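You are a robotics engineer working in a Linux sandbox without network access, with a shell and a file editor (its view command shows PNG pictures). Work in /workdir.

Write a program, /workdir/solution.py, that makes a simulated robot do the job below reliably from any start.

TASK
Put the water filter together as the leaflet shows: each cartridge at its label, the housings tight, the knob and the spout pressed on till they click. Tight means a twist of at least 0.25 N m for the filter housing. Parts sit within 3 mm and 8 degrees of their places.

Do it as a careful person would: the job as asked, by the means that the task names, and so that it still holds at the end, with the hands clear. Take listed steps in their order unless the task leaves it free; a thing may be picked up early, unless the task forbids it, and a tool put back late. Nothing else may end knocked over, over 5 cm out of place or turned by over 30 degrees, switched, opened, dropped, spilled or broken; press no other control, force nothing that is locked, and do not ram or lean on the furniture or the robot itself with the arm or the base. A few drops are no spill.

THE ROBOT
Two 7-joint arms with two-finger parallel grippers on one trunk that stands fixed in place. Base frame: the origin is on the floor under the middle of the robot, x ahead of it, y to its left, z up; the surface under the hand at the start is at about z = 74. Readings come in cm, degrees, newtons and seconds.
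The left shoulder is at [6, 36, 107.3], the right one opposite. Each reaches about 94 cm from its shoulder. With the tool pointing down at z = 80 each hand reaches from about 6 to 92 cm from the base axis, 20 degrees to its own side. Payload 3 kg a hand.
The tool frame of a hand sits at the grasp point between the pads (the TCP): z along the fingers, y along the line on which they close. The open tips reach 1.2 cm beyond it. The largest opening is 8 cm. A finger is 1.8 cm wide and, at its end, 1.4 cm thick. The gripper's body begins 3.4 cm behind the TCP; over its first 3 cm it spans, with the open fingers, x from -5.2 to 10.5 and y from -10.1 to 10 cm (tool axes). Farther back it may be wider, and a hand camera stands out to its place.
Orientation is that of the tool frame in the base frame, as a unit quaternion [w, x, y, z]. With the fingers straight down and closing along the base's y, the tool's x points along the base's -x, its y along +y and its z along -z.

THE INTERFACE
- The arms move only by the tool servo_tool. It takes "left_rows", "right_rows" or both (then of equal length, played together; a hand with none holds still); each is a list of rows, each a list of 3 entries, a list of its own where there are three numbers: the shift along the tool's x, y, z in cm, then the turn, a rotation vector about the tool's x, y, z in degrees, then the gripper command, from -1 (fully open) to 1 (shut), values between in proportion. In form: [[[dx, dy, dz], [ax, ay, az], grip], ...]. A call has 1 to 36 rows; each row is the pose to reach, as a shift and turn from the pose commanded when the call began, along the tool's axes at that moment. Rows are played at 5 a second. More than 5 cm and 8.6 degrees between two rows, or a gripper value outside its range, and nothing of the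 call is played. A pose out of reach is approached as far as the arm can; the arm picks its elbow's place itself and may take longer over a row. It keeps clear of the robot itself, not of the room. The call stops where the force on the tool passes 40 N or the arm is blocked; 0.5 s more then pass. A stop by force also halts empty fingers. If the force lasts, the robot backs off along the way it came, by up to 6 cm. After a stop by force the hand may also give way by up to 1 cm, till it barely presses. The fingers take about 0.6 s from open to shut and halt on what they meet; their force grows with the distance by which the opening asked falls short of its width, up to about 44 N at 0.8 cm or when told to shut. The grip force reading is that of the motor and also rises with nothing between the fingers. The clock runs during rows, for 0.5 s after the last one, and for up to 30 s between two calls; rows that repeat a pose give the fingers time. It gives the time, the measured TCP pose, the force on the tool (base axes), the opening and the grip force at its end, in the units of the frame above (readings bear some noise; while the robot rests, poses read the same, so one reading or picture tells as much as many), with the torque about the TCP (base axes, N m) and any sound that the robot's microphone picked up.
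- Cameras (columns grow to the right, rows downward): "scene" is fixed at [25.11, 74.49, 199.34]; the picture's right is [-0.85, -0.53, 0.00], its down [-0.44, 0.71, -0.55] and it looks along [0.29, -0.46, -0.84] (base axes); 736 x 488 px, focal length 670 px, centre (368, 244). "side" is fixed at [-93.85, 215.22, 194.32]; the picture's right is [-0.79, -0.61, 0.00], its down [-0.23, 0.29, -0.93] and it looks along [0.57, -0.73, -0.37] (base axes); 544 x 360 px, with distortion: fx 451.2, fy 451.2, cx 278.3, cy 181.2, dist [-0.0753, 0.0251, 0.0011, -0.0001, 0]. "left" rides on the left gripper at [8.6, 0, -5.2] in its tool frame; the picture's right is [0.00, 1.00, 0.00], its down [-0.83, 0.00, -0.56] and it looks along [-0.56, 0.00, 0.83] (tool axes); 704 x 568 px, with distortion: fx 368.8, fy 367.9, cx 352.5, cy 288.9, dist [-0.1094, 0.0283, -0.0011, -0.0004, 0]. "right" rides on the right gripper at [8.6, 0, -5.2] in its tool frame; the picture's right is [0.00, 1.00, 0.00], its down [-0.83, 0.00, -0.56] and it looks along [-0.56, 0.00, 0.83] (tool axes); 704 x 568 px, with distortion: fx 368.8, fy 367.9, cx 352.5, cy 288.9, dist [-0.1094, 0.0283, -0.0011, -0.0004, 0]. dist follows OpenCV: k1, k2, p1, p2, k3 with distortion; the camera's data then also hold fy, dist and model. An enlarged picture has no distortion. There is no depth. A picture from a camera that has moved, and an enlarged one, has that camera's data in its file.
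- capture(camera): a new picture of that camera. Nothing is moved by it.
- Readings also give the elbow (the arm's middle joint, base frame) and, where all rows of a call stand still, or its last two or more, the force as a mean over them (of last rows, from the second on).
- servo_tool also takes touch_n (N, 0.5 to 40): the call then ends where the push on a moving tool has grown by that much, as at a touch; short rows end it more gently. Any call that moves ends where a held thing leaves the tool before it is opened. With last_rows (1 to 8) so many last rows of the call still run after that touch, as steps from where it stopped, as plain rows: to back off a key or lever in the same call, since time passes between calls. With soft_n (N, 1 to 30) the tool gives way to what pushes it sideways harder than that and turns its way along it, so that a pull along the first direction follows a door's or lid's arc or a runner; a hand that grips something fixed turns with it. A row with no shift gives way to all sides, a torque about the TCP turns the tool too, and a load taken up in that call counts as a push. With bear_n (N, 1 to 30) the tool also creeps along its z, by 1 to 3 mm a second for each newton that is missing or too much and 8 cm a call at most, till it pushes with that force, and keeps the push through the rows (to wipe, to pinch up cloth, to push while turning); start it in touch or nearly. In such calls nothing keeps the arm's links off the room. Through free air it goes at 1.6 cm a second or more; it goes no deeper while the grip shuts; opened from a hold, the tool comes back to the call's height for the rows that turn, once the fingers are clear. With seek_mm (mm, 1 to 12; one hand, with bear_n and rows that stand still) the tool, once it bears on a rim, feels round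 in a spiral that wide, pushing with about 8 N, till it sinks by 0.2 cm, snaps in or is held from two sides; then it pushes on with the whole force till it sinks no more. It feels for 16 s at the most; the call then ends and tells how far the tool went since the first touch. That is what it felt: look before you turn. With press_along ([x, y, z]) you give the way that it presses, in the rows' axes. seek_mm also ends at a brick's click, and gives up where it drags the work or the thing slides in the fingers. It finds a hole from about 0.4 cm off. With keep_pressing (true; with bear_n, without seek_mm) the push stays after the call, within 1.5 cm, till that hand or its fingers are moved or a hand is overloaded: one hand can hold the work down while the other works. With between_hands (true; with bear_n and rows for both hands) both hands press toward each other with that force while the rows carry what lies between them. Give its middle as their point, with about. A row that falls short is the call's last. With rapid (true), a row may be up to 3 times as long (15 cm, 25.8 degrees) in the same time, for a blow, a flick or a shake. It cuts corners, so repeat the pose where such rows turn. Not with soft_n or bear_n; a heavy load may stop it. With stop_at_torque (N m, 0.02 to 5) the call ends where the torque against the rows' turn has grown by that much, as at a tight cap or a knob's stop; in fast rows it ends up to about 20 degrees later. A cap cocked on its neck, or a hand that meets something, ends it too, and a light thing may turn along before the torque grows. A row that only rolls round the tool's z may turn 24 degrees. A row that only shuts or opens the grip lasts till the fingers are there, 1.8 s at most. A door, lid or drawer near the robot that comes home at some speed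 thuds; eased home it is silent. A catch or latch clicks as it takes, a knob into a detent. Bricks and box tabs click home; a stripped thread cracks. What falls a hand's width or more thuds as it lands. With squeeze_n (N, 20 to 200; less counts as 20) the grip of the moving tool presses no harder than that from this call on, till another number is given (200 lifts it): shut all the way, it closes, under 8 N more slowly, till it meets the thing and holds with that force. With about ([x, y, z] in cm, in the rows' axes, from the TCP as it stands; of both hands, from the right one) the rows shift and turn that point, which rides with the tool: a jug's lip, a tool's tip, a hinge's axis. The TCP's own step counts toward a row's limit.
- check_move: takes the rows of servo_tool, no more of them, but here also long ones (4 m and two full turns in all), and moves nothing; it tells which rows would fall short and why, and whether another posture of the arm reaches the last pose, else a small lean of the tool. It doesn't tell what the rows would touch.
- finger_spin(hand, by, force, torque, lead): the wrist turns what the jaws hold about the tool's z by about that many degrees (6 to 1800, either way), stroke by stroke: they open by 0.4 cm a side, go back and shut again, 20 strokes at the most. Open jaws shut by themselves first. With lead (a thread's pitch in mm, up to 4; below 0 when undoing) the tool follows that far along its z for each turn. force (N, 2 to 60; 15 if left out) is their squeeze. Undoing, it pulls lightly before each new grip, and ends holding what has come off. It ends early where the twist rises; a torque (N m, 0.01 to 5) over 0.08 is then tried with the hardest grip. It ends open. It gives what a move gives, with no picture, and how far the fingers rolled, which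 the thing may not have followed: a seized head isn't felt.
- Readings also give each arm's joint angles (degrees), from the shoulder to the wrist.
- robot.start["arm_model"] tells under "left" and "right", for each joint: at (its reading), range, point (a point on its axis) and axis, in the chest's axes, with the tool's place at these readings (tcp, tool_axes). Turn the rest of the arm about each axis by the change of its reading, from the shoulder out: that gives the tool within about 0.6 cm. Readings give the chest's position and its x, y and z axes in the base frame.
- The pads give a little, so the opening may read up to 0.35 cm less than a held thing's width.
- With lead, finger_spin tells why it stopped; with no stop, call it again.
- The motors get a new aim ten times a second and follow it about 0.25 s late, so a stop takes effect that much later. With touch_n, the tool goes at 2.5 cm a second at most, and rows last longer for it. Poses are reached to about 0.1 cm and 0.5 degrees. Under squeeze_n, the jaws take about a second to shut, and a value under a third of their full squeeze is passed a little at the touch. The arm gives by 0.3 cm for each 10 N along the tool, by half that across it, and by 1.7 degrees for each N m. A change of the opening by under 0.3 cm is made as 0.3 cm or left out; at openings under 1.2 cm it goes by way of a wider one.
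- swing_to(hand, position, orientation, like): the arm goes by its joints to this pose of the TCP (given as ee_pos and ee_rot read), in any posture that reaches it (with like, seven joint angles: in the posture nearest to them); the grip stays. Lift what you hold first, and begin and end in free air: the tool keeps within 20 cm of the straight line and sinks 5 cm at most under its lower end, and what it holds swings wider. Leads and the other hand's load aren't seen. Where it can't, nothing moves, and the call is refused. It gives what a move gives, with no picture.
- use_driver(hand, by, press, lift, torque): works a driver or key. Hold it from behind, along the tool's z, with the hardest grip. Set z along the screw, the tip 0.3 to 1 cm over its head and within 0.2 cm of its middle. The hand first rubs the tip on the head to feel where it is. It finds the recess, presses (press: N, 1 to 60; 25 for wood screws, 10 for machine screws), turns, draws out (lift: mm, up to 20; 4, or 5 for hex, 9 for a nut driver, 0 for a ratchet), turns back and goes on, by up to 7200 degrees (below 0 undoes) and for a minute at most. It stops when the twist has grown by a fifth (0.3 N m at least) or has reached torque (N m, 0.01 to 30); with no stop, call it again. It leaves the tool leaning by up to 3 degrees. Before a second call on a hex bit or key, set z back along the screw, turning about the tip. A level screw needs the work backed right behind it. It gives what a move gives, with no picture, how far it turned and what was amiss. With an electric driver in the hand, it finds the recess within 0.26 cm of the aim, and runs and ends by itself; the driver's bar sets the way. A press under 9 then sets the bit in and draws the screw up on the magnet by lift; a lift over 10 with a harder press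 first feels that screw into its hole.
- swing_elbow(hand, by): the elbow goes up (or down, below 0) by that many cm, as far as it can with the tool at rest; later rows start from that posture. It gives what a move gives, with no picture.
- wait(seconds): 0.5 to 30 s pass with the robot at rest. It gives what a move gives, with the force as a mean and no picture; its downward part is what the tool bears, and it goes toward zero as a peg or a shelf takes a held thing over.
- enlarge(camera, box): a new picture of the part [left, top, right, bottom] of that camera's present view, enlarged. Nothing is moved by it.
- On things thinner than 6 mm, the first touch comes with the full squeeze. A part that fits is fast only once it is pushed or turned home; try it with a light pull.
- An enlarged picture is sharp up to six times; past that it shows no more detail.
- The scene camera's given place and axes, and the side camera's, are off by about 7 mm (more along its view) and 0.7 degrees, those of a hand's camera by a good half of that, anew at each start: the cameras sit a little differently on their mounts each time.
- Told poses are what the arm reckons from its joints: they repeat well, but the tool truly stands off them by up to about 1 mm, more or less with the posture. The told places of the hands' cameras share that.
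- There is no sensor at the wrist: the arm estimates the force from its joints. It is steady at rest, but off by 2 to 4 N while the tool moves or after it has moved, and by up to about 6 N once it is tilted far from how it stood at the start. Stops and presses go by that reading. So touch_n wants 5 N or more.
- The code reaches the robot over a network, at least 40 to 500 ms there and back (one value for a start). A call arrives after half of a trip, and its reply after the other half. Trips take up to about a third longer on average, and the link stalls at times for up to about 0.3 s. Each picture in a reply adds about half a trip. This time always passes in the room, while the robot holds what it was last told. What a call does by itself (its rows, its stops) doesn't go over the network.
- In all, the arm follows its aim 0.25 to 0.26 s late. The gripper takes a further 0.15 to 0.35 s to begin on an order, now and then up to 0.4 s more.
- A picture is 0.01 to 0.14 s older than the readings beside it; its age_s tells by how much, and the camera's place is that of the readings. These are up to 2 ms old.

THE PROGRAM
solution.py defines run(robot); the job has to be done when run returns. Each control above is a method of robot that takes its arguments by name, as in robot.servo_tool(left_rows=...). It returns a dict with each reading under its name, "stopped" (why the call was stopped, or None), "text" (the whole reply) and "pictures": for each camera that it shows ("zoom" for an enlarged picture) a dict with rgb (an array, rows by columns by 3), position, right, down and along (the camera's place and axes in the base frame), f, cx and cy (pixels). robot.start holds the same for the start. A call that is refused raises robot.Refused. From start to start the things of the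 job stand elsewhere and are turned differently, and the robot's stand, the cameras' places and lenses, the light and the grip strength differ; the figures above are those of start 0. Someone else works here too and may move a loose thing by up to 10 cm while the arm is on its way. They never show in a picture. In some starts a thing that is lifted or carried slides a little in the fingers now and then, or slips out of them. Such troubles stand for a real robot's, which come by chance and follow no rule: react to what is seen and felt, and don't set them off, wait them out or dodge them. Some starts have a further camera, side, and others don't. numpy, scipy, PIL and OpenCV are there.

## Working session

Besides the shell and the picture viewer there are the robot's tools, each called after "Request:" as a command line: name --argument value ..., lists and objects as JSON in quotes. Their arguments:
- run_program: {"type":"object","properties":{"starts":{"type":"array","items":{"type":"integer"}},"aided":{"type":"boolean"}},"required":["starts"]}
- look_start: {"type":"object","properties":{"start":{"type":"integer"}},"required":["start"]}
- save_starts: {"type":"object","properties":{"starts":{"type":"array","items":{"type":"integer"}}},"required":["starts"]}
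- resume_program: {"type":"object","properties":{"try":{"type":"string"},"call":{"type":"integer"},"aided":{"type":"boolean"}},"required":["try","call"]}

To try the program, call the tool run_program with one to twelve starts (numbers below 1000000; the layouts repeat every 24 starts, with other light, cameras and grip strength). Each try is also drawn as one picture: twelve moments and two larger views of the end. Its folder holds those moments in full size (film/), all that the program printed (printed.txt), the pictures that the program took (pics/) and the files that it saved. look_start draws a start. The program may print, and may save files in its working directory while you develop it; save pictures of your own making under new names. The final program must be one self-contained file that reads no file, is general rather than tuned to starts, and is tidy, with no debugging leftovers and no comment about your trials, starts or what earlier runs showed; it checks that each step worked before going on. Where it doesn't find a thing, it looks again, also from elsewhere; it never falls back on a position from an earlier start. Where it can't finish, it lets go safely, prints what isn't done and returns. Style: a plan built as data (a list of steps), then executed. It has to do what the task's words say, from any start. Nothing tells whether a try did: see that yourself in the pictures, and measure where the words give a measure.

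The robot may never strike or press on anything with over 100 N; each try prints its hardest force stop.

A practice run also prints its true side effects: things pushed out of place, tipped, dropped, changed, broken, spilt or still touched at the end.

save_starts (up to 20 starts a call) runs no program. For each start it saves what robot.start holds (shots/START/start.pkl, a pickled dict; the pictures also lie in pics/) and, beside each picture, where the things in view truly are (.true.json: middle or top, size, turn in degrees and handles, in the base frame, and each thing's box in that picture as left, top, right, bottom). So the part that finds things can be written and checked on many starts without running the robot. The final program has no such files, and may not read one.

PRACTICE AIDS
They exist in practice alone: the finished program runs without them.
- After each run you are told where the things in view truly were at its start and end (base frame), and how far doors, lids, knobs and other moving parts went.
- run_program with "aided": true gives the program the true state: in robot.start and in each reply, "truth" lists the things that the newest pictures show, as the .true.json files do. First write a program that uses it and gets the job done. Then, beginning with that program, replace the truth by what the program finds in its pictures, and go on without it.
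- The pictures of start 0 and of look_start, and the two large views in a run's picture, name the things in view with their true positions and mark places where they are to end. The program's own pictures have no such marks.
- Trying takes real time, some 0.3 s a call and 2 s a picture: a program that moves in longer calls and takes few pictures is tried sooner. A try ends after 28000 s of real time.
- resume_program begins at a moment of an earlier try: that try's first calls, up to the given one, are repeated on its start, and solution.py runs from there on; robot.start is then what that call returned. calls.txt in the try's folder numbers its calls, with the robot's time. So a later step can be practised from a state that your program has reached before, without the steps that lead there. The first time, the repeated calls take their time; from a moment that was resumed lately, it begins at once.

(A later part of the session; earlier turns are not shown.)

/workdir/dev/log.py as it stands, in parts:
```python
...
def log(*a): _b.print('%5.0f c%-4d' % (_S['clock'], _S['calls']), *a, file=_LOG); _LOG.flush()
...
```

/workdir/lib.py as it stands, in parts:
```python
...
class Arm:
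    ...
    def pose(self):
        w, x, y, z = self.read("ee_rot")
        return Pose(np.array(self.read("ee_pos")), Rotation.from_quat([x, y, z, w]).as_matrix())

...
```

```bash
cd /workdir; cat > dev/show.sh <<'E'
#!/bin/bash
# condensed log
awk '/===== /{f=1} f' $1/log.txt | grep -v -E "swing_elbow|^ *[0-9]+ c[0-9]+ {8}(hous|sed|carb|min|knob|coll|spout)|judged_spout|fit track_base|parts \(|fit calibrate|mount|travel failed" | cut -c1-${2:-200}
E
chmod +x dev/show.sh; dev/show.sh runs/025_start33 | grep -v -E " move fit| track seal" | sed -e 's/F \[[^]]*\]//' -e "s/{'seconds': 0.5}//" -e "s/{'squeeze_n': 200}/SQ/" | awk '/wait l|wait r/{printf " %s", $NF; next} {printf "\n%s", $0}' | cut -c1-190 | head -130
```

```text
    0 c0    ===== seal round neck 3 real 0 cpu 1
  100 c72        seal [65.74 16.98 76.3 ] tilt 0 TRUE d [0.06 0.02 0.  ] tilt 0 yaw -94.0
  100 c72        seal [66.27 25.46 76.3 ] tilt 0 TRUE d [ 0.13 -0.06 -0.  ] tilt 0 yaw -94.0
  100 c72        seal [66.8  33.95 76.3 ] tilt 0 TRUE d [ 0.1  -0.05 -0.  ] tilt 0 yaw -94.0
  140 c85     fit confirm seal [85] share 0.81 moved [-0.07 -0.01 -0.  ] [ 0. -0. -0.] at [65.76 17.01 76.3 ] TRUE d [ 0.04 -0.01 -0.  ] tilt 0 yaw -94.0 
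  144 c86        servo r {'touch_n': 9} [65.81 17.01 78.37]  w 6.7 gf 0.2 
  145 c87        servo r {'touch_n': 7} [65.7  16.95 76.9 ]  w 6.7 gf 0.0 
  148 c89        servo r SQ [65.74 17.03 76.86]  w 5.75 gf 2.2  2.6 2.9 3.0
  158 c94        servo r SQ [65.74 17.02 76.86]  w 5.78 gf 0.3 
  165 c96        servo r SQ [65.74 17.02 76.86]  w 5.78 gf 0.1 
  168 c98        servo r SQ [65.74 17.02 76.86]  w 5.75 gf 2.9  3.3
  172 c101       servo r SQ [65.74 17.02 76.86]  w 5.68 gf 38.7 stopped in row 1 (right hand): the held thing left the tool; the commanded pose is now the
  180 c103       servo r SQ [65.74 17.02 76.86]  w 5.78 gf 0.4 
  185 c107       servo r SQ [65.74 17.02 76.86]  w 5.75 gf 3.9 
  192 c109       servo r SQ [65.74 17.02 76.86]  w 5.78 gf 0.8  0.3 0.8 0.7
  198 c114       servo r SQ [65.74 17.02 76.86]  w 5.75 gf 3.5 
  200 c116       servo r SQ [65.74 17.02 76.86]  w 5.78 gf 0.8  1.3 0.9
  206 c121    fit see_held seal [121] share 0.39 moved [0.15 0.   0.16] [-0.22  3.43  0.  ] at [65.7  17.06 78.56] TRUE d [ 0.1  -0.16 -2.26] tilt 0 yaw -97.0 
  212 c125    fit see_held seal [125] share 0.11 moved [ 0.04 -0.    0.04] [ 0.35  1.04 -0.  ] at [ 72.34 -10.97  81.96] TRUE d [-6.54 27.87 -5.66] tilt 0 yaw -97.0 
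  212 c125  !!! seal round neck 3: the seal is not seen in the fingers
  263 c164       housing [ 75.91 -27.68  78.05] tilt 90 TRUE d [-0.01 -0.22  0.05] tilt 89 yaw 19.0
  263 c164       housing [ 82.48 -47.13  78.05] tilt 90 TRUE d [ 0.02 -0.27 -0.05] tilt 89 yaw 3.0
  263 c164       housing [ 87.23 -36.89  76.85] tilt 90 TRUE d [-0.03 -0.21  0.05] tilt 89 yaw -110.0
  263 c164       sediment cartridge [78.81 23.68 79.95] tilt 0 TRUE d [ 0.09 -0.08 -0.05] tilt 0 yaw 133.0
  263 c164       carbon cartridge [86.35 22.38 78.75] tilt 0 TRUE d [ 0.05 -0.08 -0.05] tilt 0 yaw -64.0
  263 c164       mineral cartridge [79.15 31.9  79.95] tilt 0 TRUE d [ 0.05 -0.1  -0.05] tilt 0 yaw 144.0
  263 c164       knob [ 69.31 -29.07  76.55] tilt 90 TRUE d [-0.51 -0.23 -0.25] tilt 0 yaw 75.0
  263 c164       spout [ 70.16 -45.47  83.29] tilt 1 TRUE d [-3.56 -0.03 -0.09] tilt 1 yaw -90.0
  263 c164       collar [ 61.82 -25.84  75.53] tilt 27 TRUE d [-0.02 -0.16 -0.13] tilt 26 yaw -82.0
  263 c164       seal [65.72 16.98 76.3 ] tilt 0 TRUE d [ 0.08 -0.08  0.  ] tilt 0 yaw -97.0
  263 c164       seal [66.29 25.46 76.3 ] tilt 0 TRUE d [ 0.11 -0.06 -0.  ] tilt 0 yaw -94.0
  263 c164       seal [66.8  33.94 76.3 ] tilt 0 TRUE d [ 0.1  -0.04 -0.  ] tilt 0 yaw -94.0
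  297 c175    fit confirm seal [175] share 0.81 moved [-0.02 -0.02  0.  ] [ 0. -0.  0.] at [65.78 17.   76.3 ] TRUE d [ 0.02 -0.1  -0.  ] tilt 0 yaw -97.0 
  300 c176       servo r {'touch_n': 9} [65.79 16.96 78.39]  w 6.66 gf 0.0 
  302 c177       servo r {'touch_n': 7} [65.79 16.96 76.85]  w 6.66 gf 0.1 
  304 c178       servo r SQ [65.79 16.96 76.86]  w 5.75 gf 0.0 
  306 c180       servo r SQ [65.79 16.96 76.85]  w 5.75 gf 0.1 
  309 c182       servo r SQ [65.79 16.96 76.85]  w 5.75 gf 3.0 
  311 c184       servo r SQ [65.79 16.96 76.85]  w 5.75 gf 0.5  0.6 1.0 0.4
  321 c189       servo r SQ [65.79 16.96 76.85]  w 5.75 gf 0.3 
  324 c191       servo r SQ [65.79 16.96 76.85]  w 5.75 gf 3.5 
  326 c193       servo r SQ [65.79 16.96 76.85]  w 5.75 gf 0.9  0.6 0.5 0.6
  333 c198       servo r SQ [65.79 16.96 76.86]  w 5.75 gf 3.1 
  339 c200       servo r SQ [65.79 16.96 76.85]  w 5.75 gf 0.6  0.3 0.8 0.5
  346 c205       servo r SQ [65.79 16.96 76.85]  w 5.71 gf 3.6 
  353 c207       servo r SQ [65.79 16.96 76.85]  w 5.75 gf 0.9  0.7 0.6 0.9
  359 c212    fit see_held seal [212] share 0.71 moved [ 0.01  0.01 -0.05] [-0.29 -1.04  0.  ] at [65.76 17.   78.82] TRUE d [ 0.04  0.   -0.02] tilt 0 yaw -98.0 
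  366 c216  ######## DROP way [70.27 -1.7  85.28] base-local [-4.34 -1.84  7.78]
  370 c220    fit see_held seal [220] share 0.11 moved [-0.06 -0.01 -0.08] [ 1.34 -1.19 -0.  ] at [ 72.35 -10.99  82.12] TRUE d [-1.85  9.19 -3.02] tilt 32 yaw -120.0 
  370 c220  !!! seal round neck 3: the seal is not seen in the fingers
  421 c259       housing [ 75.91 -27.68  78.05] tilt 90 TRUE d [-0.01 -0.22  0.05] tilt 89 yaw 19.0
  421 c259       housing [ 82.49 -47.13  78.05] tilt 90 TRUE d [ 0.01 -0.27 -0.05] tilt 89 yaw 3.0
  421 c259       housing [ 87.23 -36.88  76.85] tilt 90 TRUE d [-0.03 -0.22  0.05] tilt 89 yaw -110.0
  421 c259       sediment cartridge [78.82 23.7  79.95] tilt 0 TRUE d [ 0.08 -0.1  -0.05] tilt 0 yaw 133.0
  421 c259       carbon cartridge [86.36 22.38 78.75] tilt 0 TRUE d [ 0.04 -0.08 -0.05] tilt 0 yaw -64.0
  421 c259       mineral cartridge [79.15 31.9  79.95] tilt 0 TRUE d [ 0.05 -0.1  -0.05] tilt 0 yaw 144.0
  421 c259       knob [ 69.25 -29.09  76.55] tilt 90 TRUE d [-0.45 -0.21 -0.25] tilt 0 yaw 75.0
  421 c259       spout [ 70.14 -45.49  83.3 ] tilt 2 TRUE d [-3.54 -0.01 -0.1 ] tilt 1 yaw -90.0
  421 c259       collar [ 61.81 -25.84  75.53] tilt 27 TRUE d [-0.01 -0.16 -0.13] tilt 26 yaw -82.0
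  421 c259       seal [66.29 25.46 76.3 ] tilt 0 TRUE d [ 0.11 -0.06 -0.  ] tilt 0 yaw -94.0
  421 c259       seal [66.8  33.94 76.3 ] tilt 0 TRUE d [ 0.1  -0.04 -0.  ] tilt 0 yaw -94.0
  421 c259       seal [70.46 -1.76 79.2 ] tilt 30 TRUE d [ 0.04 -0.04 -0.1 ] tilt 32 yaw -120.0
  421 c259    move mend 2 left seal [70.46 -1.76 79.2 ] cost 14.0 pick[tw -52 lean 0] put[tw -52 lean 0] [72.13 -2.48 78.85] 0.1s
  456 c271    move mend 2 left seal [70.43 -1.81 79.1 ] cost 14.0 pick[tw -52 lean 0] put[tw -52 lean 0] [72.13 -2.48 78.85] 0.1s
  460 c274    fit confirm seal [274] share 0.71 moved [ 0.01 -0.03 -0.  ] [0.   0.   0.27] at [70.43 -1.84 79.1 ] TRUE d [ 0.07  0.04 -0.  ] tilt 32 yaw -120.0 
  463 c275       servo l {'touch_n': 9} [70.42 -1.81 80.31]  w 6.6 gf 0.1 
  465 c276       servo l {'touch_n': 7} [70.42 -1.79 78.9 ]  w 6.6 gf 0.0 
  469 c279       servo l {'touch_n': 8} [72.14 -2.52 78.89]  w 6.6 gf 0.1 
  471 c280       servo l SQ [72.13 -2.52 78.88]  w 5.81 gf 0.1 
  479 c285       servo l {'touch_n': 5} [71.72 -2.7  79.38]  w 5.3 gf 0.2 stopped in row 11 (left hand): the force on the tool changed by as much as was asked; the 
  483 c286       servo l {'bear_n': 7, 'press_along': [-0.0, -0.01, 1.0]} [72.01 -2.63 79.14]  w 5.3 gf 0.1 
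  495 c294    fit check_seat seal [291, 294] share 0.82 moved [ 0.11  0.03 -0.03] [-0.83  1.31  0.  ] at [72.15 -2.51 77.67] TRUE d [0.05 0.01 0.03] tilt 0 yaw -143.0 
  495 c294    fit check_seat seal [291, 294] share 0.45 moved [ 0.16  0.19 -0.73] [0.94 4.64 1.15] at [72.21 -2.75 77.67] TRUE d [-0.01  0.25  0.03] tilt 0 yaw -143.0 
  495 c294    fit check_seat seal [291, 294] share 0.38 moved [-0.12  0.12 -0.38] [-2.08  2.45  0.75] at [72.28 -2.6  78.02] TRUE d [-0.08  0.1  -0.32] tilt 0 yaw -143.0 
  495 c294    fit check_seat seal [291, 294] share 0.44 moved [-0.19 -0.13 -0.3 ] [-0.29  0.88 -0.05] at [72.2  -2.46 78.1 ] TRUE d [ 0.   -0.04 -0.4 ] tilt 0 yaw -143.0 
  495 c294    fit check_seat seal [291, 294] share 0.43 moved [ 0.08 -0.27 -0.11] [-3.14  2.53 -0.65] at [72.11 -2.41 78.29] TRUE d [ 0.09 -0.09 -0.59] tilt 0 yaw -143.0 
  495 c294    fit check_seat seal [291, 294] share 0.56 moved [ 0.46 -0.16 -0.5 ] [ 1.8   3.59 -0.03] at [72.15 -2.51 77.9 ] TRUE d [ 0.05  0.01 -0.2 ] tilt 0 yaw -143.0 
  495 c294    fit check_seat seal [291, 294] share 0.33 moved [ 0.12  0.   -0.52] [2.99 3.01 1.03] at [71.82 -2.74 77.88] TRUE d [ 0.38  0.24 -0.18] tilt 0 yaw -143.0 
  495 c294    fit check_seat seal [291, 294] share 0.20 moved [0.11 0.01 0.11] [-0.1   0.22  0.  ] at [72.16 -2.53 79.11] TRUE d [ 0.04  0.03 -1.41] tilt 0 yaw -143.0 
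  512 c304    fit confirm seal [304] share 0.81 moved [-0.03  0.01 -0.  ] [0. 0. 0.] at [66.82 33.93 76.3 ] TRUE d [ 0.08 -0.03  0.  ] tilt 0 yaw -94.0 
  515 c305       servo l {'touch_n': 9} [66.78 33.9  78.35]  w 6.7 gf 0.0 
  517 c306       servo l {'touch_n': 7} [66.85 33.95 76.89]  w 6.7 gf 0.0 
  519 c308       servo l SQ [66.84 33.94 76.89]  w 5.71 gf 0.1 
  521 c310       servo l SQ [66.84 33.94 76.89]  w 5.71 gf 0.0 
  524 c312       servo l SQ [66.84 33.94 76.89]  w 5.71 gf 0.0 
  526 c314       servo l SQ [66.84 33.94 76.89]  w 5.71 gf 0.0 
  529 c316       servo l SQ [66.84 33.94 76.89]  w 5.71 gf 0.1 
  531 c318       servo l SQ [66.84 33.94 76.89]  w 5.68 gf 3.9 
  538 c320       servo l SQ [66.84 33.94 76.89]  w 5.68 gf 0.8  0.5
  549 c325       servo l SQ [66.84 33.94 76.89]  w 5.68 gf 0.1 
  552 c327       servo l SQ [66.84 33.94 76.89]  w 5.68 gf 4.0 
  554 c329       servo l SQ [66.84 33.94 76.89]  w 5.68 gf 1.2  0.6 0.7
  560 c334       servo l SQ [66.84 33.94 76.89]  w 5.68 gf 3.3 
  567 c336       servo l SQ [66.84 33.94 76.89]  w 5.68 gf 0.3 
  570 c338       servo l SQ [66.84 33.94 76.89]  w 5.68 gf 3.6 
  573 c340       servo l SQ [66.84 33.94 76.89]  w 5.61 gf 39.4 stopped in row 1 (left hand): the held thing left the tool; the commanded pose is now the 
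  576 c342       servo l SQ [66.84 33.94 76.89]  w 5.68 gf 3.4 
  583 c344       servo l SQ [66.84 33.94 76.89]  w 5.68 gf 0.4  0.6 0.4
  594 c349       servo l SQ [66.84 33.94 76.89]  w 5.68 gf 0.0 
  596 c351       servo l SQ [66.84 33.94 76.89]  w 5.68 gf 3.8 
  603 c353       servo l SQ [66.84 33.94 76.89]  w 5.68 gf 0.7  0.4 0.4
  609 c358       servo l SQ [66.84 33.94 76.89]  w 5.68 gf 3.8 
  611 c359  !!! seal round neck 3: the seal could not be held
  657 c396       housing [ 75.91 -27.69  78.05] tilt 90 TRUE d [-0.01 -0.21  0.05] tilt 89 yaw 19.0
  657 c396       housing [ 82.48 -47.16  78.05] tilt 90 TRUE d [ 0.02 -0.24 -0.05] tilt 89 yaw 3.0
  657 c396       housing [ 87.22 -36.9   76.85] tilt 90 TRUE d [-0.02 -0.2   0.05] tilt 89 yaw -110.0
  657 c396       sediment cartridge [78.81 23.7  79.95] tilt 0 TRUE d [ 0.09 -0.1  -0.05] tilt 0 yaw 133.0
  657 c396       carbon cartridge [86.34 22.38 78.75] tilt 0 TRUE d [ 0.06 -0.08 -0.05] tilt 0 yaw -64.0
  657 c396       mineral cartridge [79.14 31.9  79.95] tilt 0 TRUE d [ 0.06 -0.1  -0.05] tilt 0 yaw 144.0
  657 c396       knob [ 69.27 -29.13  76.55] tilt 90 TRUE d [-0.47 -0.17 -0.25] tilt 0 yaw 75.0
  657 c396       spout [ 70.14 -45.5   83.3 ] tilt 2 TRUE d [-3.54  0.   -0.1 ] tilt 1 yaw -90.0
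  657 c396       collar [ 61.81 -25.85  75.52] tilt 27 TRUE d [-0.01 -0.15 -0.12] tilt 26 yaw -82.0
  657 c396       seal [66.28 25.46 76.3 ] tilt 0 TRUE d [ 0.12 -0.06 -0.  ] tilt 0 yaw -94.0
  657 c396       seal [66.76 33.9  76.3 ] tilt 0 TRUE d [ 0.14  0.   -0.  ] tilt 0 yaw -94.0
  693 c410    fit confirm seal [410] share 0.81 moved [-0.02  0.   -0.  ] [0. 0. 0.] at [66.78 33.88 76.3 ] TRUE d [0.12 0.02 0.  ] tilt 0 yaw -94.0 
  697 c411       servo l {'touch_n': 9} [66.77 33.91 78.44]  w 6.66 gf 0.1 
  698 c412       servo l {'touch_n': 7} [66.75 33.84 76.84]  w 6.66 gf 0.0 
  703 c416       servo l SQ [66.78 33.88 76.85]  w 5.78 gf 0.0 
  706 c418       servo l SQ [66.78 33.88 76.84]  w 5.68 gf 0.3 
  708 c420       servo l SQ [66.78 33.88 76.84]  w 5.68 gf 0.5 
  712 c423       servo l SQ [66.78 33.88 76.84]  w 5.68 gf 0.0 
  714 c425       servo l SQ [66.78 33.88 76.84]  w 5.68 gf 0.0 
  717 c427       servo l SQ [66.78 33.88 76.84]  w 5.68 gf 0.1 
  720 c429       servo l SQ [66.78 33.88 76.84]  w 5.68 gf 3.6 
  727 c431       servo l SQ [66.78 33.88 76.84]  w 5.68 gf 0.0 
  729 c433       servo l SQ [66.78 33.88 76.84]  w 5.68 gf 4.0 
  736 c435       servo l SQ [66.78 33.88 76.84]  w 5.68 gf 0.0 
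  739 c437       servo l SQ [66.78 33.88 76.84]  w 5.68 gf 3.6 
  742 c439       servo l SQ [66.78 33.88 76.84]  w 5.64 gf 40.1 
```

```bash
cd /workdir; cat > dev/show.sh <<'E'
#!/bin/bash
# condensed log
awk '/===== /{f=1} f' $1/log.txt | grep -v -E "swing_elbow|^ *[0-9]+ c[0-9]+ {8}(hous|sed|carb|min|knob|coll|spout|seal)|judged_spout|fit track_base|parts \(|fit calibrate|mount|travel failed|check_move|'touch_n': 9" | sed -e 's/F \[[^]]*\]//' -e "s/{'seconds': 0.5}//" -e 's/stopped in row/STOP/' -e 's/(right hand): the force.*//' -e 's/(left hand): the force.*//' -e 's/; the commanded pose.*//' -e 's/  */ /g' | awk '/wait l|wait r/{printf ",%s", $NF; next} /squeeze_n.: 200/{for(i=1;i<NF;i++) if($i=="w") printf " %s:%s",$(i+1),$(i+3); next} /fit check_seat seal/{if($2==last) next; last=$2} /fit confirm/{printf "\n%s %s confirm %s",$1,$2,$8; next} / move /{if($0~/ move / && !seen){seen=1; next} seen=0} {printf "\n%s", $0}' | cut -c1-${2:-200}
E
for s in 26 31; do dev/show.sh runs/025_start$s 330; done
```

```text
 0 c0 ===== seal round neck 3 real 0 cpu 0
 120 c82 track seal [62.37 11.43 76.3 ] tilt 0 TRUE d [ 0.03 0.07 -0. ] tilt 0 yaw -90.0 0.2s
 120 c82 move fit 3 right seal [62.37 11.43 76.3 ] cost 1.4 pick[tw -22 lean 0] put[tw 16 lean 0] [ 68.65 -15.99 78.9 ] 0.9s
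126 c85 confirm 0.81
 130 c87 servo r {'touch_n': 7} [62.47 11.47 76.59] w 6.68 gf 0.1  5.77:1.7,2.4,1.5,2.0
 137 c93 fit see_held seal [93] share 0.73 moved [ 0.05 -0.02 0.25] [-0.1 -0.44 -0. ] at [62.35 11.5 78.51] TRUE d [-0.05 0.1 -0.01] tilt 0 yaw -90.0 
 141 c96 fit see_held seal [96] share 0.74 moved [-0.06 0.01 0.62] [-0.66 0.26 0. ] at [ 68.62 -16. 81.45] TRUE d [-0.02 0. -0.05] tilt 1 yaw -51.0 
 142 c98 fit see_held seal [98] share 0.13 moved [0.15 0.01 0.16] [-0.64 2.12 -0. ] at [ 68.53 -15.97 81.85] TRUE d [ 0.17 0.07 -4.15] tilt 0 yaw -50.0 
 142 c98 !!! seal round neck 3: the seal is not seen in the fingers
 191 c143 housing [ 73.69 -35.49 80.82] tilt 0 TRUE d [ 0.01 0.09 -0.02] tilt 0 yaw -91.0
 191 c143 housing [ 73.55 -44.3 80.82] tilt 0 TRUE d [ 0.05 0.1 -0.02] tilt 0 yaw -91.0
 191 c143 housing [ 83.03 -49.67 76.85] tilt 90 TRUE d [-0.03 0.17 0.65] tilt 96 yaw 0.0
 191 c143 sediment cartridge [80.94 25.11 78.75] tilt 0 TRUE d [-0.04 -0.01 -0.05] tilt 0 yaw 147.0
 191 c143 carbon cartridge [83.54 18.75 75.85] tilt 90 TRUE d [-0.04 0.05 0.05] tilt 90 yaw 90.0
 191 c143 mineral cartridge [67.86 35.76 78.75] tilt 0 TRUE d [-0.06 -0.06 -0.05] tilt 0 yaw -54.0
 191 c143 knob [ 55. -33.37 75.1 ] tilt 0 TRUE d [ 0.1 -0.03 -0. ] tilt 0 yaw 24.0
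 191 c143 spout [ 65.56 -51.7 83.29] tilt 1 TRUE d [-3.36 0.1 -0.09] tilt 1 yaw -91.0
 191 c143 collar [ 74.27 -55.7 75.9 ] tilt 0 TRUE d [0.13 0.1 0. ] tilt 0 yaw -26.0
 191 c143 seal [62.43 20.03 76.3 ] tilt 0 TRUE d [-0.03 -0.03 0. ] tilt 0 yaw -90.0
 191 c143 seal [62.44 28.53 76.3 ] tilt 0 TRUE d [-0.04 -0.03 -0. ] tilt 0 yaw -90.0
 191 c143 seal [ 68.68 -15.92 77.7 ] tilt 0 TRUE d [ 0.02 0.02 -0. ] tilt 0 yaw -50.0
 215 c149 track seal [ 68.69 -15.92 77.7 ] tilt 0 TRUE d [0.01 0.02 0. ] tilt 0 yaw -50.0 0.2s
 215 c149 move mend 3 right seal [ 68.69 -15.92 77.7 ] cost 0.9 pick[tw -22 lean 0] put[tw -22 lean 0] [ 68.67 -15.96 78.85] 0.1s
222 c153 confirm 0.73
 227 c155 servo r {'touch_n': 7} [ 68.75 -15.96 78.84] w 6.61 gf 0.2 
 228 c157 servo r {'touch_n': 8} [ 68.64 -16.02 78.87] w 6.61 gf 0.1  5.81:0.0
 237 c163 servo r {'touch_n': 5} [ 68.88 -15.51 80.04] w 5.28 gf 0.0 STOP 9 
 240 c164 servo r {'bear_n': 7, 'press_along': [0.0, 0.0, 1.0]} [ 68.72 -15.85 79.14] w 5.32 gf 0.0 
 252 c173 fit check_seat seal [169, 173] share 0.83 moved [-0.04 -0.12 0.05] [ 0.57 0.06 -0. ] at [ 68.64 -16.1 77.75] TRUE d [ 0.06 0.1 -0.05] tilt 0 yaw -51.0 
 269 c184 track seal [62.43 20. 76.3 ] tilt 0 TRUE d [-0.03 -0. 0. ] tilt 0 yaw -90.0 0.1s
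 269 c184 move fit 2 left seal [62.43 20. 76.3 ] cost 1.3 pick[tw 0 lean 0] put[tw -21 lean 0] [67.37 -7.57 78.9 ] 1.0s
274 c187 confirm 0.81
 278 c189 servo l {'touch_n': 7} [62.27 19.98 76.61] w 6.68 gf 0.0  5.77:1.9,2.2,1.4,1.9
 288 c198 fit see_held seal [198] share 0.75 moved [-0.05 -0.01 0.36] [-0.41 -0.51 0. ] at [62.38 20.01 78.41] TRUE d [ 0.02 -0.01 -0.01] tilt 0 yaw -90.0 
 292 c201 fit see_held seal [201] share 0.71 moved [-0.06 0.01 0.4 ] [ 0.08 -0.14 -0. ] at [67.34 -7.59 81.67] TRUE d [-0.04 -0.01 0.03] tilt 0 yaw -111.0 
 296 c203 servo l {'touch_n': 7} [67.32 -7.48 79.57] w 5.77 gf 2.3 
 306 c212 fit check_seat seal [209, 212] share 0.81 moved [ 0.02 0.07 -0.07] [ 2.11 0.65 -0. ] at [67.39 -7.52 77.63] TRUE d [0.01 0.02 0.07] tilt 0 yaw -111.0 
 315 c218 track seal [62.41 28.5 76.3 ] tilt 0 TRUE d [-0.01 0. 0. ] tilt 0 yaw -90.0 0.2s
 315 c218 move fit 1 left seal [62.41 28.5 76.3 ] cost 1.4 pick[tw 15 lean 0] put[tw 8 lean 0] [66.09 0.81 78.9 ] 0.6s
321 c221 confirm 0.81
 325 c223 servo l {'touch_n': 7} [62.44 28.5 76.62] w 6.68 gf 0.2  5.77:0.0 5.74:0.8,1.0,1.4,0.7
 335 c232 fit see_held seal [232] share 0.73 moved [-0.04 -0. 0.29] [ 0.34 -0.35 0. ] at [62.37 28.53 78.46] TRUE d [ 0.03 -0.03 0.04] tilt 0 yaw -89.0 
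 339 c235 fit see_held seal [235] share 0.73 moved [-0.04 0. 0.02] [-0.11 -0.37 0. ] at [66.3 0.81 82.03] TRUE d [-0. -0.01 0.07] tilt 0 yaw -95.0 
 346 c240 servo l {'touch_n': 7} [65.93 0.81 79.14] w 5.74 gf 1.2 
 358 c250 fit check_seat seal [246, 250] share 0.85 moved [-0.01 0.03 -0.07] [ 4.03 1.89 -0. ] at [66.06 0.83 77.63] TRUE d [-0.06 0.07 0.07] tilt 0 yaw -95.0 
 358 c250 DONE ['seal round neck 3', 'seal round neck 2', 'seal round neck 1']
 367 c256 FINAL [-12.11 -0.05 0.2 ] 0
 367 c256 FINAL [-3.6 0.05 0.2 ] 0
 367 c256 FINAL [5. 0.04 0.2 ] 0
 367 c256 END real 487 cpu 62

 0 c0 ===== seal round neck 3 real 0 cpu 1
 139 c86 track seal [61.81 29.48 76.3 ] tilt 0 TRUE d [-0.11 0.02 -0. ] tilt 0 yaw -90.0 0.2s
 139 c86 move fit 3 left seal [61.81 29.48 76.3 ] cost 1.3 pick[tw 0 lean 0] put[tw 12 lean 0] [69.1 -5.69 78.9 ] 0.7s
145 c89 confirm 0.81
 150 c91 servo l {'touch_n': 7} [61.87 29.47 76.61] w 6.7 gf 0.1  5.77:2.2,2.4,2.3,1.9
 161 c100 fit see_held seal [100] share 0.73 moved [-0.08 -0.02 0.15] [ 0.09 -0.81 -0. ] at [61.91 29.49 78.7 ] TRUE d [-0.21 0.01 -0. ] tilt 0 yaw -90.0 
 168 c104 fit see_held seal [104] share 0.73 moved [-0.03 -0. -0.04] [-0.17 -0.33 0. ] at [69.17 -5.72 82.07] TRUE d [-0.17 0.02 0.03] tilt 1 yaw -77.0 
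 172 c106 servo l {'touch_n': 7} [69.16 -5.65 79.08] w 5.77 gf 2.0 
 183 c115 fit check_seat seal [112, 115] share 0.85 moved [-0.03 0.05 0.08] [ 0.4 0.9 -0. ] at [69.15 -5.61 77.78] TRUE d [-0.15 0.11 -0.08] tilt 0 yaw -77.0 
 195 c121 track seal [61.77 38.02 76.3 ] tilt 0 TRUE d [-0.17 -0.02 -0. ] tilt 0 yaw -90.0 0.2s
 195 c121 move fit 2 left seal [61.77 38.02 76.3 ] cost 1.3 pick[tw 0 lean 0] put[tw 35 lean 0] [68.43 2.81 78.9 ] 0.6s
200 c124 confirm 0.81
 205 c126 servo l {'touch_n': 7} [61.84 38.01 76.6 ] w 6.67 gf 0.1  5.7:24.3 5.8:0.0 5.77:2.2,2.4,2.4,2.4 5.7:24.4 5.8:0.5 5.77:1.9,2.2,2.6,2.4
 238 c148 fit see_held seal [148] share 0.72 moved [-0.03 -0. 0.15] [ 0.1 -0.72 0. ] at [61.85 38.02 78.66] TRUE d [-0.25 0.08 0.04] tilt 0 yaw -90.0 
 243 c152 ######## DROP way [61.8 38.02 83.1 ] base-local [-39.15 -3.51 5.6 ]
 248 c155 fit see_held seal [155] share 0.18 moved [0.01 0.02 0.14] [-2.24 1.37 -0. ] at [68.39 2.87 81.89] TRUE d [ 0.61 -8.37 -4.19] tilt 0 yaw -77.0 
 248 c155 !!! seal round neck 2: the seal is not seen in the fingers
 301 c197 housing [ 75.47 -23.87 78.05] tilt 90 TRUE d [ 0.03 0.07 -0.05] tilt 89 yaw 121.0
 301 c197 housing [ 71.67 -34.46 78.05] tilt 90 TRUE d [ 0.03 -0.04 0.05] tilt 89 yaw -128.0
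 301 c197 housing [ 80.24 -41.75 77.51] tilt 98 TRUE d [ 0.06 -0.05 0.09] tilt 98 yaw 76.0
 301 c197 sediment cartridge [82.94 34.1 78.75] tilt 0 TRUE d [-0.14 -0. -0.05] tilt 0 yaw 51.0
 301 c197 carbon cartridge [81.44 23.49 78.75] tilt 0 TRUE d [-0.14 0.01 -0.05] tilt 0 yaw 3.0
 301 c197 mineral cartridge [74.44 49.82 75.85] tilt 90 TRUE d [-0.14 -0.02 0.05] tilt 90 yaw 179.0
 301 c197 knob [ 60.74 -23.44 76.3 ] tilt 0 TRUE d [ 0.06 -0.06 0. ] tilt 0 yaw -172.0
 301 c197 spout [ 65.14 -40.58 83.3 ] tilt 1 TRUE d [-3.54 0.08 -0.1 ] tilt 1 yaw -90.0
 301 c197 collar [ 55.08 -24.54 74.7 ] tilt 0 TRUE d [ 0.02 -0.06 0. ] tilt 0 yaw 140.0
 301 c197 seal [61.72 37.99 76.3 ] tilt 0 TRUE d [-0.12 0.11 0. ] tilt 0 yaw -90.0
 301 c197 seal [61.83 20.98 76.3 ] tilt 0 TRUE d [-0.13 0.02 0. ] tilt 0 yaw -90.0
 335 c208 track seal [61.74 38. 76.3 ] tilt 0 TRUE d [-0.14 0.1 -0. ] tilt 0 yaw -90.0 0.2s
 335 c208 move fit 2 left seal [61.74 38. 76.3 ] cost 1.3 pick[tw 0 lean 0] put[tw 34 lean 0] [68.36 2.79 78.9 ] 0.7s
342 c211 confirm 0.81
 347 c213 servo l {'touch_n': 7} [61.81 38.05 76.62] w 6.7 gf 0.0  5.77:2.1,1.9,2.1,2.1
 355 c220 fit see_held seal [220] share 0.74 moved [-0.09 -0.01 0.37] [-0.11 -0.48 0. ] at [61.79 38. 78.38] TRUE d [-0.19 0. -0.08] tilt 0 yaw -90.0 
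 364 c224 ######## DROP way [68.28 2.74 85.19] base-local [-3.45 -0.09 7.69]
 366 c227 fit see_held seal [227] share 0.16 moved [ 0.01 0.03 -0.01] [-2.4 -0.04 -0. ] at [68.36 2.81 81.99] TRUE d [-0.06 -0.01 -4.29] tilt 0 yaw -53.0 
 366 c227 !!! seal round neck 2: the seal is not seen in the fingers
 422 c271 housing [ 71.67 -34.46 78.05] tilt 90 TRUE d [ 0.03 -0.04 0.05] tilt 89 yaw -128.0
 422 c271 housing [ 75.49 -23.88 78.05] tilt 90 TRUE d [ 0.01 0.08 -0.05] tilt 89 yaw 121.0
 422 c271 housing [ 80.22 -41.74 77.52] tilt 97 TRUE d [ 0.08 -0.06 0.08] tilt 98 yaw 76.0
 422 c271 sediment cartridge [82.93 34.1 78.75] tilt 0 TRUE d [-0.13 0. -0.05] tilt 0 yaw 51.0
 422 c271 carbon cartridge [81.44 23.49 78.75] tilt 0 TRUE d [-0.14 0.01 -0.05] tilt 0 yaw 3.0
 422 c271 mineral cartridge [74.43 49.81 75.85] tilt 90 TRUE d [-0.13 -0.01 0.05] tilt 90 yaw 179.0
 422 c271 knob [ 60.74 -23.44 76.3 ] tilt 0 TRUE d [ 0.06 -0.06 -0. ] tilt 0 yaw -172.0
 422 c271 spout [ 65.18 -40.61 83.3 ] tilt 1 TRUE d [-3.58 0.11 -0.1 ] tilt 1 yaw -90.0
 422 c271 collar [ 55.09 -24.55 74.7 ] tilt 0 TRUE d [ 0.01 -0.05 0. ] tilt 0 yaw 140.0
 422 c271 seal [61.83 20.98 76.3 ] tilt 0 TRUE d [-0.13 0.02 0. ] tilt 0 yaw -90.0
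 422 c271 seal [68.47 2.76 77.7 ] tilt 0 TRUE d [-0.17 0.04 -0. ] tilt 0 yaw -53.0
 457 c283 track seal [68.44 2.78 77.7 ] tilt 0 TRUE d [-0.14 0.02 -0. ] tilt 0 yaw -53.0 0.2s
 457 c283 move mend 2 left seal [68.44 2.78 77.7 ] cost 1.3 pick[tw 67 lean 0] put[tw 67 lean 0] [68.39 2.8 78.85] 0.2s
466 c287 confirm 0.74
 471 c289 servo l {'touch_n': 7} [68.43 2.79 78.84] w 6.6 gf 0.2 
 472 c290 servo l {'touch_n': 8} [68.43 2.78 78.86] w 6.6 gf 0.1  5.8:0.1
 481 c296 servo l {'touch_n': 5} [68.84 2.61 80.13] w 5.3 gf 0.2 STOP 8 
 485 c297 servo l {'bear_n': 7, 'press_along': [-0.0, -0.0, 1.0]} [68.31 2.78 79.24] w 5.3 gf 0.1 
 497 c305 fit check_seat seal [302, 305] share 0.87 moved [ 0.05 -0.04 0.05] [ 2.03 1.28 -0. ] at [68.42 2.77 77.75] TRUE d [-0.12 0.03 -0.05] tilt 0 yaw -53.0 
 508 c311 track seal [61.84 20.95 76.3 ] tilt 0 TRUE d [-0.14 0.05 -0. ] tilt 0 yaw -90.0 0.2s
 508 c311 move fit 1 left seal [61.84 20.95 76.3 ] cost 1.3 pick[tw -7 lean 0] put[tw 5 lean 0] [67.61 11.28 78.9 ] 0.9s
514 c314 confirm 0.81
 519 c316 servo l {'touch_n': 7} [61.86 20.94 76.59] w 6.7 gf 0.1  5.74:0.3 5.74:0.7 5.74:0.1 5.74:0.0 5.7:2.0,2.0,2.1,2.2
 539 c332 fit see_held seal [332] share 0.73 moved [-0.03 0. 0.14] [ 0.08 -0.79 -0. ] at [61.9 20.88 78.63] TRUE d [-0.2 0.12 -0.03] tilt 0 yaw -89.0 
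 546 c336 ######## DROP way [66.51 13.26 85.14] base-local [-14.07 -0.92 7.64]
 548 c339 fit see_held seal [339] share 0.13 moved [-0. -0. 0.] [ 0.01 -0.42 0. ] at [67.59 11.31 82.01] TRUE d [-1.29 1.99 -2.81] tilt 32 yaw -81.0 
 548 c339 !!! seal round neck 1: the seal is not seen in the fingers
 604 c383 housing [ 75.49 -23.88 78.05] tilt 90 TRUE d [ 0.01 0.08 -0.05] tilt 89 yaw 121.0
 604 c383 housing [ 71.68 -34.46 78.05] tilt 90 TRUE d [ 0.02 -0.04 0.05] tilt 89 yaw -128.0
 604 c383 housing [ 80.25 -41.76 77.5 ] tilt 98 TRUE d [ 0.05 -0.04 0.1 ] tilt 98 yaw 76.0
 604 c383 sediment cartridge [82.95 34.11 78.75] tilt 0 TRUE d [-0.15 -0.01 -0.05] tilt 0 yaw 51.0
 604 c383 carbon cartridge [81.45 23.49 78.75] tilt 0 TRUE d [-0.15 0.01 -0.05] tilt 0 yaw 3.0
 604 c383 mineral cartridge [74.45 49.83 75.85] tilt 90 TRUE d [-0.15 -0.03 0.05] tilt 90 yaw 179.0
 604 c383 knob [ 60.75 -23.44 76.3 ] tilt 0 TRUE d [ 0.05 -0.06 0. ] tilt 0 yaw -172.0
 604 c383 spout [ 65.13 -40.57 83.3 ] tilt 1 TRUE d [-3.53 0.07 -0.1 ] tilt 1 yaw -90.0
 604 c383 collar [ 55.09 -24.54 74.7 ] tilt 0 TRUE d [ 0.01 -0.06 0. ] tilt 0 yaw 140.0
 604 c383 seal [66.48 13.21 79.14] tilt 32 TRUE d [-0.18 0.09 0.06] tilt 32 yaw -81.0
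 637 c394 track seal [66.44 13.22 79.21] tilt 33 TRUE d [-0.14 0.08 -0.01] tilt 32 yaw -81.0 0.2s
 637 c394 move fit 1 left seal [66.44 13.22 79.21] cost 1.3 pick[tw -60 lean 12] put[tw 12 lean 20] [67.66 11.27 79.17] 0.7s
642 c398 confirm 0.80
 647 c400 servo l {'touch_n': 7} [66.26 13.42 79.58] w 6.67 gf 0.0  5.8:0.3 5.74:0.7,0.8,0.9,0.8
 664 c410 fit see_held seal [410] share 0.76 moved [-0.07 0.01 0.4 ] [0.04 0.22 0. ] at [66.5 13.13 81.31] TRUE d [-0.1 0.17 -0.01] tilt 32 yaw -81.0 
 670 c414 fit see_held seal [414] share 0.24 moved [0.16 0.01 0.09] [-0.63 1.25 -0. ] at [67.46 11.25 81.99] TRUE d [-0.56 0.95 -3.39] tilt 19 yaw -43.0 
 670 c414 !!! seal round neck 1: the seal is not seen in the fingers
 725 c458 housing [ 71.67 -34.45 78.05] tilt 90 TRUE d [ 0.03 -0.05 0.05] tilt 89 yaw -128.0
 725 c458 housing [ 80.22 -41.74 77.54] tilt 98 TRUE d [ 0.08 -0.06 0.06] tilt 98 yaw 76.0
 725 c458 housing [ 75.49 -23.88 78.05] tilt 90 TRUE d [ 0.01 0.08 -0.05] tilt 89 yaw 121.0
 725 c458 sediment cartridge [82.94 34.09 78.75] tilt 0 TRUE d [-0.14 0.01 -0.05] tilt 0 yaw 51.0
 725 c458 carbon cartridge [81.45 23.48 78.75] tilt 0 TRUE d [-0.15 0.02 -0.05] tilt 0 yaw 3.0
 725 c458 mineral cartridge [74.44 49.81 75.85] tilt 90 TRUE d [-0.14 -0.01 0.05] tilt 90 yaw 179.0
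 725 c458 knob [ 60.74 -23.43 76.3 ] tilt 0 TRUE d [ 0.06 -0.07 -0. ] tilt 0 yaw -172.0
 725 c458 spout [ 65.21 -40.63 83.3 ] tilt 1 TRUE d [-3.61 0.13 -0.1 ] tilt 1 yaw -90.0
 725 c458 collar [ 55.08 -24.53 74.7 ] tilt 0 TRUE d [ 0.02 -0.07 0. ] tilt 0 yaw 140.0
 725 c458 seal [67.02 12.09 78.56] tilt 19 TRUE d [-0.12 0.11 0.04] tilt 19 yaw -43.0
 759 c467 track seal [66.98 12.09 78.6 ] tilt 18 TRUE d [-0.08 0.11 0. ] tilt 19 yaw -43.0 0.2s
 759 c467 move mend 1 left seal [66.98 12.09 78.6 ] cost 9.5 pick[tw 7 lean 0] put[tw 7 lean 0] [67.66 11.25 78.85] 0.1s
764 c470 confirm 0.81
 770 c472 servo l {'touch_n': 7} [67.06 12.06 78.89] w 6.6 gf 0.0 
 775 c476 servo l {'touch_n': 8} [67.65 11.26 78.87] w 6.6 gf 0.0  5.8:0.4
 784 c482 servo l {'touch_n': 5} [67.58 11.75 80.12] w 5.3 gf 0.1 STOP 8 
 786 c483 servo l {'bear_n': 7, 'press_along': [-0.0, 0.0, 1.0]} [67.65 11.7 80.04] w 5.3 gf 0.3 STOP 5 
 797 c492 fit check_seat seal [488, 492] share 0.88 moved [-0.06 -0.07 0.03] [ 0.47 -0.07 -0. ] at [67.58 11.19 77.73] TRUE d [-0.08 0.11 -0.03] tilt 0 yaw -39.0 
 797 c492 DONE ['seal round neck 3', 'seal round neck 2', 'seal round neck 1']
 807 c498 FINAL [-3.52 -0.1 0.2 ] 0
 807 c498 FINAL [ 4.82 -0.05 0.2 ] 0
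 807 c498 FINAL [-12.06 -0.14 0.2 ] 0
 807 c498 END real 1034 cpu 131
```

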